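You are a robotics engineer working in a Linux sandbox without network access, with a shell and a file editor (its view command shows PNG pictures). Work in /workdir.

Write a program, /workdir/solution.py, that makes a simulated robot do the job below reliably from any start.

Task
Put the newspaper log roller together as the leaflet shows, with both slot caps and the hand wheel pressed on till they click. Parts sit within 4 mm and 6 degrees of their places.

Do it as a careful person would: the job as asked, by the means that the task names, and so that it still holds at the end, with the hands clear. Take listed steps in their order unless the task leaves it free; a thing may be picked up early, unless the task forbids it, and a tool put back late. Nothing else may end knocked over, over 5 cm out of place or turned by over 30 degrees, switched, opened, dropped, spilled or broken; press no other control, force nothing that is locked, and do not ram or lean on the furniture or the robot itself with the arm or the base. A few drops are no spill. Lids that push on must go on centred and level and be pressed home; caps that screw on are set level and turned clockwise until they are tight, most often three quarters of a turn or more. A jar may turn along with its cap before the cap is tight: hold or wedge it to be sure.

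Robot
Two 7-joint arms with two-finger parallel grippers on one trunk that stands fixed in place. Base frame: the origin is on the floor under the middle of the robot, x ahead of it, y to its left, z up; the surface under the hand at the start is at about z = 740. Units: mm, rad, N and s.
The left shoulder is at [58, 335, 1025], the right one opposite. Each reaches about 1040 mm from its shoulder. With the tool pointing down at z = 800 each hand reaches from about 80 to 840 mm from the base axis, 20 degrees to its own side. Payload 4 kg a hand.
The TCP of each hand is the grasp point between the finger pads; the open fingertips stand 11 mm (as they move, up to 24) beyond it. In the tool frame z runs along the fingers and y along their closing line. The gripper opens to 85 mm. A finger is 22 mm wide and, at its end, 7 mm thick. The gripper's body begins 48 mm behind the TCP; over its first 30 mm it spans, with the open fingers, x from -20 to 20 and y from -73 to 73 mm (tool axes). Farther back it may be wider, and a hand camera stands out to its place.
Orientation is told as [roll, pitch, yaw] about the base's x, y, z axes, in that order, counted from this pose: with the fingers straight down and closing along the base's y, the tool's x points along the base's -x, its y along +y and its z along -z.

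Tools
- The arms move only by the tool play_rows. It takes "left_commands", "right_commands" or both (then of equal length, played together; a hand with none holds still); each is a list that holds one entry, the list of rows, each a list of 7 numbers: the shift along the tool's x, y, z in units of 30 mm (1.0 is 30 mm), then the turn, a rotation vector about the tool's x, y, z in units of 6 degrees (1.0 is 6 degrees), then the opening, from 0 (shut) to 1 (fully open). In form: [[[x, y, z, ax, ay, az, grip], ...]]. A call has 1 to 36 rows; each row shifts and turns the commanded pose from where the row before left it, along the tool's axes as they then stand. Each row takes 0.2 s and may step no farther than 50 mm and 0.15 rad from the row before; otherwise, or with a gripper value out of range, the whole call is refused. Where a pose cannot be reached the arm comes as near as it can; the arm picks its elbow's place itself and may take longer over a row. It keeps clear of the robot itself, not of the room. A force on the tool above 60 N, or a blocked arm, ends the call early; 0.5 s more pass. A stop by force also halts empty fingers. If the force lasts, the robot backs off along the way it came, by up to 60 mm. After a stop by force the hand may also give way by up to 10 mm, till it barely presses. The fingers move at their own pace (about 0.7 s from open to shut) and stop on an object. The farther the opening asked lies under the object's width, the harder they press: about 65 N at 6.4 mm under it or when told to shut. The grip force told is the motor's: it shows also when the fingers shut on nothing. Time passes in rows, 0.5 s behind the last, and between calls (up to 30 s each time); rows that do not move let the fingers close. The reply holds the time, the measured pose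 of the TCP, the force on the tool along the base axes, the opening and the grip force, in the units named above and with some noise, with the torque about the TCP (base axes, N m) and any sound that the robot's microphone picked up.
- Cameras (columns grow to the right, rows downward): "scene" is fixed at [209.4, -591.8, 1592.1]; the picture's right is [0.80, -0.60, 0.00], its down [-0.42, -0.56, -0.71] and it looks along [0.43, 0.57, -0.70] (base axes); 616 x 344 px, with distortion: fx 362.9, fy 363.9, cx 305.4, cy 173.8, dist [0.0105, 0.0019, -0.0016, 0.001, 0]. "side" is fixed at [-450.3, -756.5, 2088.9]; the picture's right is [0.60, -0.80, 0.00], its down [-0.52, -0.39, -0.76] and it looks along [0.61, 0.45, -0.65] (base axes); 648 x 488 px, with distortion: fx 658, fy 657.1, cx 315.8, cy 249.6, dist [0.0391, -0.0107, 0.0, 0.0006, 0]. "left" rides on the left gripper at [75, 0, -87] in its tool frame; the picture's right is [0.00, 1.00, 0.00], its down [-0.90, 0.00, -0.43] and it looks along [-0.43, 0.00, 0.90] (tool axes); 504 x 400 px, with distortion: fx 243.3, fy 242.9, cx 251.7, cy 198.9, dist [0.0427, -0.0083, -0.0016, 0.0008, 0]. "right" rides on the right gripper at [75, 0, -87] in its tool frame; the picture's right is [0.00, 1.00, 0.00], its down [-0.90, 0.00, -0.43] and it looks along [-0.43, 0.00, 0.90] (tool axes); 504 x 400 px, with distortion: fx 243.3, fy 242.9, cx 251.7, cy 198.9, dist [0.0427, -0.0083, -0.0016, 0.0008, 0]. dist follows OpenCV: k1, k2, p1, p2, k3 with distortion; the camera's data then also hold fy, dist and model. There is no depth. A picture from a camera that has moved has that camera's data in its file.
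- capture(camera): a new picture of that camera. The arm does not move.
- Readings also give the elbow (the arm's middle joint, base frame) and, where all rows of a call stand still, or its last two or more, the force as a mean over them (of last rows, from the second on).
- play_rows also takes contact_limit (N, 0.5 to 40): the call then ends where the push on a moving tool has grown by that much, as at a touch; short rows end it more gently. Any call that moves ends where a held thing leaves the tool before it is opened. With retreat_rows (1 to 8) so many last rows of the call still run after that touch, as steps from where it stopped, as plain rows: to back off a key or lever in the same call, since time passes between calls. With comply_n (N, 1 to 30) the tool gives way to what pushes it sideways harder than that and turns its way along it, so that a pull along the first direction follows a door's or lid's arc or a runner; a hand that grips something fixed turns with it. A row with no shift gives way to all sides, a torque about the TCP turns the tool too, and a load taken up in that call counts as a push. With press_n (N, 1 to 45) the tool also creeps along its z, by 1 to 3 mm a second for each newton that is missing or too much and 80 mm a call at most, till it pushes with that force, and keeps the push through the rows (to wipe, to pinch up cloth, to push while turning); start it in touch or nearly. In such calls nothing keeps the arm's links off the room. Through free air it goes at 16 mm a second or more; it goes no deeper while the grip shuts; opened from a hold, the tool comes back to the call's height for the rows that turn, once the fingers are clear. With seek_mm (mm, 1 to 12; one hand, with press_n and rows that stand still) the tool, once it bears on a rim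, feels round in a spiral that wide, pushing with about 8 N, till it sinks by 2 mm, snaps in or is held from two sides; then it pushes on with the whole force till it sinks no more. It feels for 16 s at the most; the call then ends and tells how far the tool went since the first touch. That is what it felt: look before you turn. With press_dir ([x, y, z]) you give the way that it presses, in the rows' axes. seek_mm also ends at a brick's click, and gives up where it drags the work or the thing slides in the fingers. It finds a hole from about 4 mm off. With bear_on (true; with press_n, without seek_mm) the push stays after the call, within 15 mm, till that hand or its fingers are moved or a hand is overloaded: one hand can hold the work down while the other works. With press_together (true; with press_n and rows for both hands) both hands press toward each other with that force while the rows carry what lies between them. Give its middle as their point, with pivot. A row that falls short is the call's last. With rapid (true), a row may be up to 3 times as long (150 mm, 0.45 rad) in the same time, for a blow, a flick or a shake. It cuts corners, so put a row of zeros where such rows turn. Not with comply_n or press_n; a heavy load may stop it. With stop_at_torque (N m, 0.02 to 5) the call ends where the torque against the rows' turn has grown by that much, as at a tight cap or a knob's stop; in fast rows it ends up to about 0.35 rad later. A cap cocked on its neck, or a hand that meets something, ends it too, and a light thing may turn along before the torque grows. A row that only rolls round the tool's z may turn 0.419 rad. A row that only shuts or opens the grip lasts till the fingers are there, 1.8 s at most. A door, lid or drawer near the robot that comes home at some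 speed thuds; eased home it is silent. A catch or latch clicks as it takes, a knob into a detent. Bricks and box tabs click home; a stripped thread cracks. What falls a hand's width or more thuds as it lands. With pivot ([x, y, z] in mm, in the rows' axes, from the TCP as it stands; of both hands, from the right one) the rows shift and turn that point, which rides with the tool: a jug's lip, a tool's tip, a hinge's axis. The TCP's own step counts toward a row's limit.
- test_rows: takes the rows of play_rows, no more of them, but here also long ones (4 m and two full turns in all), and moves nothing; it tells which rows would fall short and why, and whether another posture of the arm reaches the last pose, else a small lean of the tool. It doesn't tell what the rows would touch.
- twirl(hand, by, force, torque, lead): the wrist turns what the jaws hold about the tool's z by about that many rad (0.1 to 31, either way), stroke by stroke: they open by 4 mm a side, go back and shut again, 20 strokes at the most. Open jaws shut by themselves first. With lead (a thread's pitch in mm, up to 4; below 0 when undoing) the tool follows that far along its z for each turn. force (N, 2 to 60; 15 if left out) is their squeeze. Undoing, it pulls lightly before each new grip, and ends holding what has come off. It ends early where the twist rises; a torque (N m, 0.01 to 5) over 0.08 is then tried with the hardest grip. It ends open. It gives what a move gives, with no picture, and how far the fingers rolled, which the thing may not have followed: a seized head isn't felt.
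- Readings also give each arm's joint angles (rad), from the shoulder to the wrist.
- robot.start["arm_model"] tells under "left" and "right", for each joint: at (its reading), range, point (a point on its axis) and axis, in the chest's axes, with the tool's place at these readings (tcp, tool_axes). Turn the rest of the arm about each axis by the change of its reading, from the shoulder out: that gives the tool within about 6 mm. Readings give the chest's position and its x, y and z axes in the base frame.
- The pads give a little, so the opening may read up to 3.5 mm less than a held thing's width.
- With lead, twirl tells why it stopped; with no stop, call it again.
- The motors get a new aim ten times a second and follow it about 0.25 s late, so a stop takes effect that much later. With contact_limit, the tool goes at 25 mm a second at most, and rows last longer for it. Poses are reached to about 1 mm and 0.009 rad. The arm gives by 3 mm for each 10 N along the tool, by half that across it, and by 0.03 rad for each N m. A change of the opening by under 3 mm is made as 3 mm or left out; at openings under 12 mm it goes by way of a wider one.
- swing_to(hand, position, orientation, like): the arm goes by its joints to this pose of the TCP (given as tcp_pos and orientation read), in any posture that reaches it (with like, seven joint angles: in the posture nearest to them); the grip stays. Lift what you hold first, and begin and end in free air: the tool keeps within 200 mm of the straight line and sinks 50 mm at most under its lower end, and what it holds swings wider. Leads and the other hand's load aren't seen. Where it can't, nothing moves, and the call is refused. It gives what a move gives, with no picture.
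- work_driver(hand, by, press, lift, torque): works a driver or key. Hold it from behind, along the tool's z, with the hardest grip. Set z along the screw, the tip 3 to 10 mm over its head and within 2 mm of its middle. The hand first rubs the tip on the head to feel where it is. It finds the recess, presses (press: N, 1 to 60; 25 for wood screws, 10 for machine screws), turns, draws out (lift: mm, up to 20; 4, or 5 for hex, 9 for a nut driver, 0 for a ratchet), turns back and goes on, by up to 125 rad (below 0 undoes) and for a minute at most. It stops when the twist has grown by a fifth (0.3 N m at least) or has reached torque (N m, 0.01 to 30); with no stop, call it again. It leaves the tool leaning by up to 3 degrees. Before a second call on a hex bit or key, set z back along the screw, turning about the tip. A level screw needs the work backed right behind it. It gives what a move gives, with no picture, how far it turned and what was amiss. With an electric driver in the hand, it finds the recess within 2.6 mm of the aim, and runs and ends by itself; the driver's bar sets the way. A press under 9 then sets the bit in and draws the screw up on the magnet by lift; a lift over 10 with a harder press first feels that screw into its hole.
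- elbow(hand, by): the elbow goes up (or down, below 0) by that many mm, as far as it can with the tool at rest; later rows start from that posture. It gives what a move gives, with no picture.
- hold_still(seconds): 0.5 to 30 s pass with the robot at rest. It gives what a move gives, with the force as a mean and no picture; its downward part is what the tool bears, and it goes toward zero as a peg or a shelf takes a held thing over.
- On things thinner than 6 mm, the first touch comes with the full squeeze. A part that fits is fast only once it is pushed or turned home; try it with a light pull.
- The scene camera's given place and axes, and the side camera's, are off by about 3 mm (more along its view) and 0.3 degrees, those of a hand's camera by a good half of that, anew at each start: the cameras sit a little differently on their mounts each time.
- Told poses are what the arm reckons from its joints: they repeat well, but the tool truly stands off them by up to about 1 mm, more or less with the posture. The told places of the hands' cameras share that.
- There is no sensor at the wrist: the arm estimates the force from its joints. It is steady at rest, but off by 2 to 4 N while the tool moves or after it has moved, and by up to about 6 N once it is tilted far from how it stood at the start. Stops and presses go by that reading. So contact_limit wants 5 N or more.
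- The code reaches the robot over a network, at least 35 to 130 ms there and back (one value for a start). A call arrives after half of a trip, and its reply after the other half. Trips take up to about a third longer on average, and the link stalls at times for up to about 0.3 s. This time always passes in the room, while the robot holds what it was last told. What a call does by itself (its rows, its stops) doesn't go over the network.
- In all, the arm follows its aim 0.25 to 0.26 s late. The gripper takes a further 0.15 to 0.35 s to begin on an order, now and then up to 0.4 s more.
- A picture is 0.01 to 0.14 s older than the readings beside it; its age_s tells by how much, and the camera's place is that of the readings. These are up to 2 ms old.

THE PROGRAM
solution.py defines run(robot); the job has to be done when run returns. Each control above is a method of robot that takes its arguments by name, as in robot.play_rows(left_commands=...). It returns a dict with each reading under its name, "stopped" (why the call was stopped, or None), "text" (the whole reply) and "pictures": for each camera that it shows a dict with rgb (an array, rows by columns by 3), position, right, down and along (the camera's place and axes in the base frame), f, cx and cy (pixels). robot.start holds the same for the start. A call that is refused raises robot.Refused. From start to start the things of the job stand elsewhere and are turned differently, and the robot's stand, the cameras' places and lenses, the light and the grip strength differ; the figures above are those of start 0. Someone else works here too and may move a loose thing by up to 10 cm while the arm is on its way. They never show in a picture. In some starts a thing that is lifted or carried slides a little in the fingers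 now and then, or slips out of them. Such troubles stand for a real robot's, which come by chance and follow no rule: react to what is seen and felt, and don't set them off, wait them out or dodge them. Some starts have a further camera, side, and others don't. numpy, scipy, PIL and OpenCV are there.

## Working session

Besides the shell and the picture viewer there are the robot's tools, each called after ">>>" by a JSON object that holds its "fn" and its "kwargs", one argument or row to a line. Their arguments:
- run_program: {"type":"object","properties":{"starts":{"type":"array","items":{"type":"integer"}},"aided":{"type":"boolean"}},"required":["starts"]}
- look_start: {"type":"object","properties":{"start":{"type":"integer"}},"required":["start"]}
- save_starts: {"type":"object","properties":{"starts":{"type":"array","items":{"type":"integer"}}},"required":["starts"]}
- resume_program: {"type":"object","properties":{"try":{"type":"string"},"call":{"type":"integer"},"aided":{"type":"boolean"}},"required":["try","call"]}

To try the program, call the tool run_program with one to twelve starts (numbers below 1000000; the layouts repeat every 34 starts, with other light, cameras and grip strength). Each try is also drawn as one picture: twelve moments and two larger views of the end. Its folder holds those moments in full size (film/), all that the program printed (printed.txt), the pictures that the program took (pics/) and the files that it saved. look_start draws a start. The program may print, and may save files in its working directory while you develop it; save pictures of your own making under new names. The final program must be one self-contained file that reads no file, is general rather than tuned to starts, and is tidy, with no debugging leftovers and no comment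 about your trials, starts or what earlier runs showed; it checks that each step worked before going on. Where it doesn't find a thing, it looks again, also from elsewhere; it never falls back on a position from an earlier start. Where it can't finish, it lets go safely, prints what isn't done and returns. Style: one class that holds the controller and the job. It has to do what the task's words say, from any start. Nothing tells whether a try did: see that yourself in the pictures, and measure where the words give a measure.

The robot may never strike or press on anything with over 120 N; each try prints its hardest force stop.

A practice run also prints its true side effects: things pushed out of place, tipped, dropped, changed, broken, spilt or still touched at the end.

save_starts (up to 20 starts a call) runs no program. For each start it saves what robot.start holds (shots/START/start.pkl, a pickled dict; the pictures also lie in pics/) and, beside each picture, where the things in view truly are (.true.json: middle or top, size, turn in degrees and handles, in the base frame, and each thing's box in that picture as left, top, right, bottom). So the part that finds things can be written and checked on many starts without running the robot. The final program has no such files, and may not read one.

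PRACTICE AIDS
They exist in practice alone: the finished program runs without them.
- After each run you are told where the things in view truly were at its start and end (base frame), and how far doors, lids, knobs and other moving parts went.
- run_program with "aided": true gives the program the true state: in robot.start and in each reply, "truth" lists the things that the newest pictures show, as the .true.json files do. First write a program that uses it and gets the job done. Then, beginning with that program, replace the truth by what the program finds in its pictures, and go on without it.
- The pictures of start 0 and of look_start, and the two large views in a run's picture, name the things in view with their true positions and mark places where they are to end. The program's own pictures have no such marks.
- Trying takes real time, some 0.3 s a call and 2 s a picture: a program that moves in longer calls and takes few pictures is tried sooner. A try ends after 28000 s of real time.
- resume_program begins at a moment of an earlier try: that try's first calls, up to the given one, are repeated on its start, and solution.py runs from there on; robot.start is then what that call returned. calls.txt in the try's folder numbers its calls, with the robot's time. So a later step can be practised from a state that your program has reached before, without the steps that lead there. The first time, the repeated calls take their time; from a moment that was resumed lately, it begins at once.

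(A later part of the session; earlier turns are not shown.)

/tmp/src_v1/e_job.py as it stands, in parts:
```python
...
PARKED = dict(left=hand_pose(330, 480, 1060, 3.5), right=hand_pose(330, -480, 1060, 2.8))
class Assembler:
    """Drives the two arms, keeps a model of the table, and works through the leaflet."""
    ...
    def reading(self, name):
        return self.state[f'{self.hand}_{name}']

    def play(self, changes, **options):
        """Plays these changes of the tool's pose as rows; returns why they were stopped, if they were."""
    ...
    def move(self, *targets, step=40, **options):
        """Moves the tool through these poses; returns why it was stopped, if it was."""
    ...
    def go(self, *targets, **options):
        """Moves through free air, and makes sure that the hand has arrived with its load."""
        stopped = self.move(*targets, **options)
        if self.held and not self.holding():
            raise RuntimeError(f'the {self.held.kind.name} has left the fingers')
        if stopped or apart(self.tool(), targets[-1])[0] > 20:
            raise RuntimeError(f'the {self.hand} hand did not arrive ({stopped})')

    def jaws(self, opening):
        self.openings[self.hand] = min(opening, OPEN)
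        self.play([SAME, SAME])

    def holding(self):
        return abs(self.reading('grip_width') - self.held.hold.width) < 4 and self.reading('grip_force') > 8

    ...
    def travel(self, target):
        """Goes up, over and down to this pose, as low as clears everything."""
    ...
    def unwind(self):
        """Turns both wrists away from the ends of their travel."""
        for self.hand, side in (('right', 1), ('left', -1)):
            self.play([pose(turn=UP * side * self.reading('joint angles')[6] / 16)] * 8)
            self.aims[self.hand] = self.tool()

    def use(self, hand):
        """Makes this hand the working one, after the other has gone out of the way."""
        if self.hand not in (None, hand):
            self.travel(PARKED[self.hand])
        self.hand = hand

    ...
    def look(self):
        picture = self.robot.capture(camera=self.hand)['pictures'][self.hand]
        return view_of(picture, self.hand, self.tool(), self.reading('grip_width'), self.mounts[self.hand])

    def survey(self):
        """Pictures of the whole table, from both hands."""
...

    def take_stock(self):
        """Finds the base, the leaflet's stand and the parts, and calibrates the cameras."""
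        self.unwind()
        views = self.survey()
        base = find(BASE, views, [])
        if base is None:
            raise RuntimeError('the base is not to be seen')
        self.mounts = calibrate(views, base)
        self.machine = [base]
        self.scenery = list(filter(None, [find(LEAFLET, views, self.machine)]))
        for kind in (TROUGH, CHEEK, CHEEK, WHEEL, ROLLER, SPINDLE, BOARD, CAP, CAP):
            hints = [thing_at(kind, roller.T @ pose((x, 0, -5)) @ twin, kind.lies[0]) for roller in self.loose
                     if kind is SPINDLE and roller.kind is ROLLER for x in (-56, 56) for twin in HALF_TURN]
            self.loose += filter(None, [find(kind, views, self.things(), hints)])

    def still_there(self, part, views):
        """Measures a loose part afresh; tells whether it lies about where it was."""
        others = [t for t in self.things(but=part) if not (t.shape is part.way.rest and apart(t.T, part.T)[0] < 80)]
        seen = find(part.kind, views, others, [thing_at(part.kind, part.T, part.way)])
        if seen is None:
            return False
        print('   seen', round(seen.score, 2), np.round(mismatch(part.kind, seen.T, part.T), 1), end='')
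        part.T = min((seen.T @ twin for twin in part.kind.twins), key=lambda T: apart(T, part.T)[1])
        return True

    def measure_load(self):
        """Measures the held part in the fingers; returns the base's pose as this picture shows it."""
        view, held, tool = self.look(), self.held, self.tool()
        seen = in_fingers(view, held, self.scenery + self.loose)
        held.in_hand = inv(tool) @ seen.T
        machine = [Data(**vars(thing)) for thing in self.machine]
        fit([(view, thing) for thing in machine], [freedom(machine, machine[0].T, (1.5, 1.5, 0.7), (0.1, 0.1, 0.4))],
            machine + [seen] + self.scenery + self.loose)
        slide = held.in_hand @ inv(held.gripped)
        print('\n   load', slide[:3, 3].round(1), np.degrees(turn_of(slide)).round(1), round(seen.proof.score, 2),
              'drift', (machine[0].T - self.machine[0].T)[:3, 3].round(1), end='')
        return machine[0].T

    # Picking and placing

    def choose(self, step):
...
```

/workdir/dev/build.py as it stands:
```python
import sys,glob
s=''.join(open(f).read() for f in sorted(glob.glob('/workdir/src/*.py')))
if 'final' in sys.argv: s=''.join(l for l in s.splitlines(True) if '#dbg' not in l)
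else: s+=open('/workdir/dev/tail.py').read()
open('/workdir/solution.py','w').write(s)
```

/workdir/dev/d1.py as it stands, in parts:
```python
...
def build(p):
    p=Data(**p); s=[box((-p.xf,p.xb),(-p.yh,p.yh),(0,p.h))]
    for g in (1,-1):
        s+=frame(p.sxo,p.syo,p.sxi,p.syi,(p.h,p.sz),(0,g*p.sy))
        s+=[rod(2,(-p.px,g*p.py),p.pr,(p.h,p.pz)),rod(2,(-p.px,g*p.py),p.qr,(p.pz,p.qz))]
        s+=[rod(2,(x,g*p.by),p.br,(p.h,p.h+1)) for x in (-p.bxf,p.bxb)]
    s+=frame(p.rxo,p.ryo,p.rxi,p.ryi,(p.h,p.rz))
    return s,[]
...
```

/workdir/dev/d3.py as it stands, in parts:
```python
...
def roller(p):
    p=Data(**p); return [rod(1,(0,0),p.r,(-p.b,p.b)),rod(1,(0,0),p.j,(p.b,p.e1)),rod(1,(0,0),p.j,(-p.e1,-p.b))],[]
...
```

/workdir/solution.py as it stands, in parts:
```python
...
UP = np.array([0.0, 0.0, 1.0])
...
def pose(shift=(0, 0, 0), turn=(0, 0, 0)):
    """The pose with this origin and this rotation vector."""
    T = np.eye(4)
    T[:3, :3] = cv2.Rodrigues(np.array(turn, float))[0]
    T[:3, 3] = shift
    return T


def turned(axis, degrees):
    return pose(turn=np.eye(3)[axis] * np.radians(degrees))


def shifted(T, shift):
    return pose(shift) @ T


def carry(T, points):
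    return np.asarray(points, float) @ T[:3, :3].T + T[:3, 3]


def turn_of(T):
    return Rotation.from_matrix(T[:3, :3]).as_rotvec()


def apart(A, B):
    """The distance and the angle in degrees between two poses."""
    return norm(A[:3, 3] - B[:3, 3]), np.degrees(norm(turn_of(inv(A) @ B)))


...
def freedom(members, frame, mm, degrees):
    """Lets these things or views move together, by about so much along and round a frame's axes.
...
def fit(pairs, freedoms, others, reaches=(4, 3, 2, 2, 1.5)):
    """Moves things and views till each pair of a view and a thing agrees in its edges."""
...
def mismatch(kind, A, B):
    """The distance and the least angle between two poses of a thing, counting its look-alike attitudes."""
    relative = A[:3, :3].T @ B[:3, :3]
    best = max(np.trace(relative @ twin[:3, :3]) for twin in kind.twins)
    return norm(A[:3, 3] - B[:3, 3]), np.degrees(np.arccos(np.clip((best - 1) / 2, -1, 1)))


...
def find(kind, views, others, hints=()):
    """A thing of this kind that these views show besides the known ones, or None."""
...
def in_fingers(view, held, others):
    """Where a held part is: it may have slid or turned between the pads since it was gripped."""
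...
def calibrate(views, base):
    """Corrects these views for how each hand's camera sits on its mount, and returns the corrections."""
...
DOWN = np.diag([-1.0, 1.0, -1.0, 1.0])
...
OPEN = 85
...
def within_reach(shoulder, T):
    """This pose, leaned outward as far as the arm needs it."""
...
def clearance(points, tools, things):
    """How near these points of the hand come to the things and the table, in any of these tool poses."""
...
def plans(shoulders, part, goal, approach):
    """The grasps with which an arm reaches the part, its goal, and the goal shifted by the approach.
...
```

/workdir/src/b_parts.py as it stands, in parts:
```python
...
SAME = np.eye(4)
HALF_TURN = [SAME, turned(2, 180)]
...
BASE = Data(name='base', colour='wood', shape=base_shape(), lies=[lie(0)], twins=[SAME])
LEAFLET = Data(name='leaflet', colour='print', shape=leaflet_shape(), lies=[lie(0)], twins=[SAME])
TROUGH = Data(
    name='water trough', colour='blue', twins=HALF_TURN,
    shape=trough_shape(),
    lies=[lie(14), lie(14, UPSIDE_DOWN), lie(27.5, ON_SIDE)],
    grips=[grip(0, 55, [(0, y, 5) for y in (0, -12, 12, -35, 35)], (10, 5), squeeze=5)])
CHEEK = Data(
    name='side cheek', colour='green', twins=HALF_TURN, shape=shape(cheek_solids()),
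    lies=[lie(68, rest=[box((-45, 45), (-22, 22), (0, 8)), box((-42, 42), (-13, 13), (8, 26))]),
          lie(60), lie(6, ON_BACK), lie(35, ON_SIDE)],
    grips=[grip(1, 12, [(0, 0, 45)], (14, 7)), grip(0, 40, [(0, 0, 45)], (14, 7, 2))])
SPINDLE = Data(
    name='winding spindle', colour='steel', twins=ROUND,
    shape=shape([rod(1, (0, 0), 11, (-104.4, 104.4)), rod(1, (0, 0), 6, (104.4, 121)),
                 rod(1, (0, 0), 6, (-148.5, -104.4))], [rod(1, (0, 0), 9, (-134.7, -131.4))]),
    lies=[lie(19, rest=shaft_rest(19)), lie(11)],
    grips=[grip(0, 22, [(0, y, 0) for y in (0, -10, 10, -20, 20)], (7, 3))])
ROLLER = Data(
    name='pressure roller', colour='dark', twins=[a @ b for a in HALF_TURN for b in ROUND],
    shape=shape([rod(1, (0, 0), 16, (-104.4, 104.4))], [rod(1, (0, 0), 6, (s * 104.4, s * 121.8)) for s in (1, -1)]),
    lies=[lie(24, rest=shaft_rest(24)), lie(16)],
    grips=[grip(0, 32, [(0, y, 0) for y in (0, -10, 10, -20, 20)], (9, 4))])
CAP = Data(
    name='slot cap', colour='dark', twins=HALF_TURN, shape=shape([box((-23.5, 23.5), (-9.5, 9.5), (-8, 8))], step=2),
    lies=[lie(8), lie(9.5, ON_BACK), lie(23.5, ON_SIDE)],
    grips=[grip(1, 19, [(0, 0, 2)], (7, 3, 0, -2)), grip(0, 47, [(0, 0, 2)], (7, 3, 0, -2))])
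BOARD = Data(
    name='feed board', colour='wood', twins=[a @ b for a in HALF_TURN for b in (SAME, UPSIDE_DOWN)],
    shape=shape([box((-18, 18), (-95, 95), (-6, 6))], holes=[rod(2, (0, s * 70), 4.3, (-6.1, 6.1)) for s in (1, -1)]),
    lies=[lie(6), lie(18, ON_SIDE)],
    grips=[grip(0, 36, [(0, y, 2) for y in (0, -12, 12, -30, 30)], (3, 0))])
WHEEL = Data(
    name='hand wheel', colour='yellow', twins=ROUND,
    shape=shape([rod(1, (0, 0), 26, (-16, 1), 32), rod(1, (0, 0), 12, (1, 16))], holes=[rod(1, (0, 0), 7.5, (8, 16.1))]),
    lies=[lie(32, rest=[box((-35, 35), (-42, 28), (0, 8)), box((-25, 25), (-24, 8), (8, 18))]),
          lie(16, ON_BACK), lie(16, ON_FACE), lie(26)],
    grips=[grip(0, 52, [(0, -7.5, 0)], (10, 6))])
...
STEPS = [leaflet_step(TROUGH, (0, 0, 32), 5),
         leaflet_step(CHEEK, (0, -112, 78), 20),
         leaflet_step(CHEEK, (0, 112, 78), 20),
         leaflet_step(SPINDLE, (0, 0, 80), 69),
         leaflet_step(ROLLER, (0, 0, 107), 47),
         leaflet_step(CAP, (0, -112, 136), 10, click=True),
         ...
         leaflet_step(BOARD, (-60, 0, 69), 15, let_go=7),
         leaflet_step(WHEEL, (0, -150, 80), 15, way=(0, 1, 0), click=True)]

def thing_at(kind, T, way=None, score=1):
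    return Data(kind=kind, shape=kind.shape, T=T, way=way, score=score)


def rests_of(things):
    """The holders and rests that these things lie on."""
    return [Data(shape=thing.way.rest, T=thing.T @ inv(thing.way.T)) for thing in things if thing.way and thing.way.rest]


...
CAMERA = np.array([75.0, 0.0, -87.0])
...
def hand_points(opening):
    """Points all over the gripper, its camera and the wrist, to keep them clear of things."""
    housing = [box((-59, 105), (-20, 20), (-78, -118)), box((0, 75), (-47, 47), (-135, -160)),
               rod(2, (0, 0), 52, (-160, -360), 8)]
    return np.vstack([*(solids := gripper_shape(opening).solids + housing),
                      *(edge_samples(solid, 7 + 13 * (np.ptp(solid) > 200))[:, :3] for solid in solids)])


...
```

```bash
cd /workdir && sed -i 's/(0, -150, 80), 15, way/(0, -151, 80), 14, way/' src/b_parts.py
python3 - <<'EOF'
p='/workdir/src/e_job.py'; s=open(p).read()
a=s.index("    def take_stock(self):")
s=s[:a]+'''    def take_stock(self):
        """Finds the base, the leaflet's stand and the parts, and calibrates the cameras."""
        self.unwind()
        views = self.survey()
        base = find(BASE, views, [])
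        if base is None:
            raise RuntimeError('the base is not to be seen')
        self.mounts = calibrate(views, base)
        self.machine = [base]
        self.scenery = list(filter(None, [find(LEAFLET, views, self.machine)]))
        self.find_parts(views)

    def find_parts(self, views):
        """Finds the parts that are not yet on the machine."""
        known, self.loose = self.loose, []
        kinds = [step.kind for step in STEPS[len(self.machine) - 1:]]
        for kind in sorted(kinds, key=[TROUGH, CHEEK, WHEEL, ROLLER, SPINDLE, BOARD, CAP].index):
            hints = [thing_at(kind, roller.T @ pose((x, 0, -5)) @ twin, kind.lies[0]) for roller in self.loose
                     if kind is SPINDLE and roller.kind is ROLLER for x in (-56, 56) for twin in HALF_TURN]
            hints += [thing_at(kind, part.T, part.way) for part in known if part.kind is kind
                      and all(apart(part.T, other.T)[0] > 10 for other in self.loose)]
            self.loose += filter(None, [find(kind, views, self.things(), hints)])
        print('found', [(t.kind.name[-5:], t.T[:3, 3].round().tolist(), [w is t.way for w in t.kind.lies].index(True), round(float(t.score), 2)) for t in self.loose]) #dbg

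    def remeasure(self, part, views):
        """Measures a loose part afresh; tells whether it lies about where it was."""
        others = [t for t in self.things(but=part) if not (t.shape is part.way.rest and apart(t.T, part.T)[0] < 80)]
        seen = find(part.kind, views, others, [thing_at(part.kind, part.T, part.way)])
        if seen is None:
            raise RuntimeError(f'the {part.kind.name} is no longer where it was')
        print('   seen', round(seen.score, 2), np.round(mismatch(part.kind, seen.T, part.T), 1), end='') #dbg
        same = seen.way is part.way and np.less(mismatch(part.kind, seen.T, part.T), 8).all()
        part.way, part.T = seen.way, min((seen.T @ twin for twin in part.kind.twins), key=lambda T: apart(T, part.T)[1])
        return same

    def measure_load(self):
        """Measures the held part in the fingers; returns the base's pose as this picture shows it."""
        view, held, tool = self.look(), self.held, self.tool()
        seen = in_fingers(view, held, self.scenery + self.loose)
        held.in_hand = inv(tool) @ seen.T
        machine = [Data(**vars(thing)) for thing in self.machine]
        fit([(view, thing) for thing in machine], [freedom(machine, machine[0].T, (1.5, 1.5, 0.7), (0.1, 0.1, 0.4))],
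            machine + [seen] + self.scenery + self.loose)
        slide = held.in_hand @ inv(held.gripped) #dbg
        print('\\n   load', slide[:3, 3].round(1), np.degrees(turn_of(slide)).round(1), round(seen.proof.score, 2), 'drift', (machine[0].T - self.machine[0].T)[:3, 3].round(1), end='') #dbg
        return machine[0].T

    # Picking and placing

    def choose(self, step):
        """The easiest plan for this step in which the hand touches nothing else."""
        goal = self.machine[0].T @ step.T
        approach = -goal[:3, :3] @ step.way * (step.depth + 7)
        parts = [part for part in self.loose if part.kind is step.kind]
        options = [plan for part in parts for plan in plans(self.shoulders, part, goal, approach)]
        things = self.things()
        for plan in sorted(options, key=lambda plan: plan.cost)[:1500]:
            width = plan.hold.width
            pick, place = plan.part.T @ plan.take, shifted(goal @ plan.twin @ plan.grasp, UP * step.let_go)
            rise = [UP * height for height in (0, 12, 30, 60)]
            if (clearance(hand_points(width + 5), [shifted(place, s) for s in rise + [approach]], things) > 1.5
                    and clearance(hand_points(width), [pick], [t for t in things if t is not plan.part]) > 2):
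                for plan.opening in (width + 26, width + 18, width + 12):
                    if clearance(hand_points(plan.opening), [shifted(pick, s) for s in rise], things) > 2.5:
                        print('\\n', round(self.state['t']), step.kind.name, plan.hand, round(plan.cost, 1), plan.hold.width, plan.opening, plan.grasp[:3, 3].round(0), plan.grasp[:3, 2].round(2)) #dbg
                        return plan
        raise RuntimeError(f'there is no way to bring the {step.kind.name} to its place')

    def pick(self, plan):
        """Takes the part up; returns False if it turns out to lie elsewhere."""
        part = plan.part
        self.use(plan.hand)
        self.travel(within_reach(self.shoulders[self.hand], shifted(part.T @ plan.take, UP * 70)))
        self.jaws(plan.opening)
        views = [self.look()]
        if not self.remeasure(part, views):
            return False
        self.go(shifted(part.T @ plan.take, UP * 25), part.T @ plan.take, step=10, contact_limit=12)
        if not self.remeasure(part, views + [self.look()]):
            return False
        self.go(part.T @ plan.take, step=5)
        self.jaws(plan.hold.shut)
        self.look() #dbg
        self.loose = [thing for thing in self.loose if thing is not part]
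        self.scenery += rests_of([part])
        self.held = Data(kind=part.kind, shape=part.shape, hold=plan.hold, gripped=inv(plan.grasp), in_hand=inv(plan.grasp))
        self.go(shifted(self.aims[self.hand], UP * 25), step=9)
        return True

    def line_up(self, plan, step):
        """Brings the held part before its place; returns the tool's pose with the part at home, and the way in."""
        base = self.machine[0].T
        way = base[:3, :3] @ step.way
        before = -way * (step.depth + 7)

        def home():
            return base @ step.T @ plan.twin @ inv(self.held.in_hand)

        self.travel(within_reach(self.shoulders[self.hand], shifted(home(), before + UP * 25)))
        base = self.measure_load()
        self.go(shifted(home(), before), step=10)
        for _ in range(3):
            base = self.measure_load()
            off = apart(self.tool(), shifted(home(), before))
            self.go(shifted(home(), before), step=10)
            if np.less(off, (1.5, 1)).all():
                break
        return home(), way

    def insert(self, step, home, way):
        """Puts the held part in by feel; tells whether it went in."""
        def short():
            return (home - self.tool())[:3, 3] @ way - step.let_go

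        stopped = self.move(shifted(home, way * (1.5 - step.let_go)), step=3, contact_limit=8)
        print('\\n   inserted', bool(stopped), (self.tool() - home)[:3, 3].round(1), self.reading('wrist_force'), self.state.get('heard')) #dbg
        if short() > 2.5:
            touch = short()
            self.play([SAME, SAME], press_n=10, seek_mm=4, press_dir=(home[:3, :3].T @ way).tolist())
            print('   sought', (self.tool() - home)[:3, 3].round(1), self.reading('wrist_force'), self.state.get('heard'), (self.state['stopped'] or '')[:70]) #dbg
            self.aims[self.hand] = shifted(self.tool(), way * (0 if self.state['stopped'] else 5))
        return short() < max(3, min(step.depth / 2, 5))

    def press_home(self, way):
        """Presses the held part on, a little harder each time; tells whether it clicked."""
        for force in (22, 31, 40):
            stopped = self.move(shifted(self.aims[self.hand], way * 52), step=1.5, contact_limit=force)
            print('   pressed', force, self.tool()[:3, 3].round(1), self.reading('wrist_force'), self.state.get('heard'), bool(stopped)) #dbg
            if self.state.get('heard'):
                return True
        return False

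    def place(self, plan, step):
        for _ in range(3):
            home, way = self.line_up(plan, step)
            if self.insert(step, home, way):
                break
            self.go(shifted(self.tool(), -way * (step.depth + 7)), step=10)
        else:
            raise RuntimeError(f'the {step.kind.name} does not go in')
        if step.click:
            clicked = self.press_home(way)
            depth = (self.tool() - home)[:3, 3] @ way - (2.5 if step.kind is WHEEL else 0)
            self.go(shifted(home, way * depth), step=3)
            print('   eased', clicked, (self.tool() - home)[:3, 3].round(1), self.reading('wrist_force')) #dbg
        self.look() #dbg
        self.release()
        self.look() #dbg
        self.machine.append(thing_at(step.kind, self.machine[0].T @ step.T))

    def release(self):
        """Opens the fingers a little, draws them off, and opens them wide."""
        shoulder = self.shoulders[self.hand]
        self.jaws(self.reading('grip_width') + 5)
        self.held = None
        self.go(within_reach(shoulder, shifted(self.aims[self.hand], UP * 25)), step=9)
        self.go(within_reach(shoulder, shifted(self.aims[self.hand], UP * 45)))
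        self.jaws(OPEN)

    def fit_part(self, step):
        for _ in range(5):
            try:
                plan = self.choose(step)
                if self.pick(plan):
                    return self.place(plan, step)
            except RuntimeError as trouble:
                print(f'\\n{trouble}', self.state['t'], self.state['stopped'], self.state.get('heard'))
                self.look() #dbg
                if self.held and self.holding():
                    raise
                self.release()
                self.find_parts(self.survey())
        raise RuntimeError(f'the {step.kind.name} could not be fitted')

    def run(self):
        self.take_stock()
        for step in STEPS:
            self.fit_part(step)
        for x, y, yaw, tilt in ((-60, 0, 180, 20), (-20, -100, 180, 15), (-20, 100, 180, 15), (0, -150, 270, 5)): #dbg
            T = turned(2, yaw) @ turned(1, tilt) @ DOWN #dbg
            self.go(within_reach(self.shoulders[self.hand], shifted(T, self.machine[0].T[:3, 3] + (x, y, 310) - carry(T, CAMERA)))) #dbg
            self.look() #dbg
        self.travel(PARKED[self.hand])


def run(robot):
    Assembler(robot).run()
'''
open(p,'w').write(s)
EOF
python3 dev/build.py && python3 -c "import ast;ast.parse(open('/workdir/solution.py').read())"
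```

```text
(no output)
```

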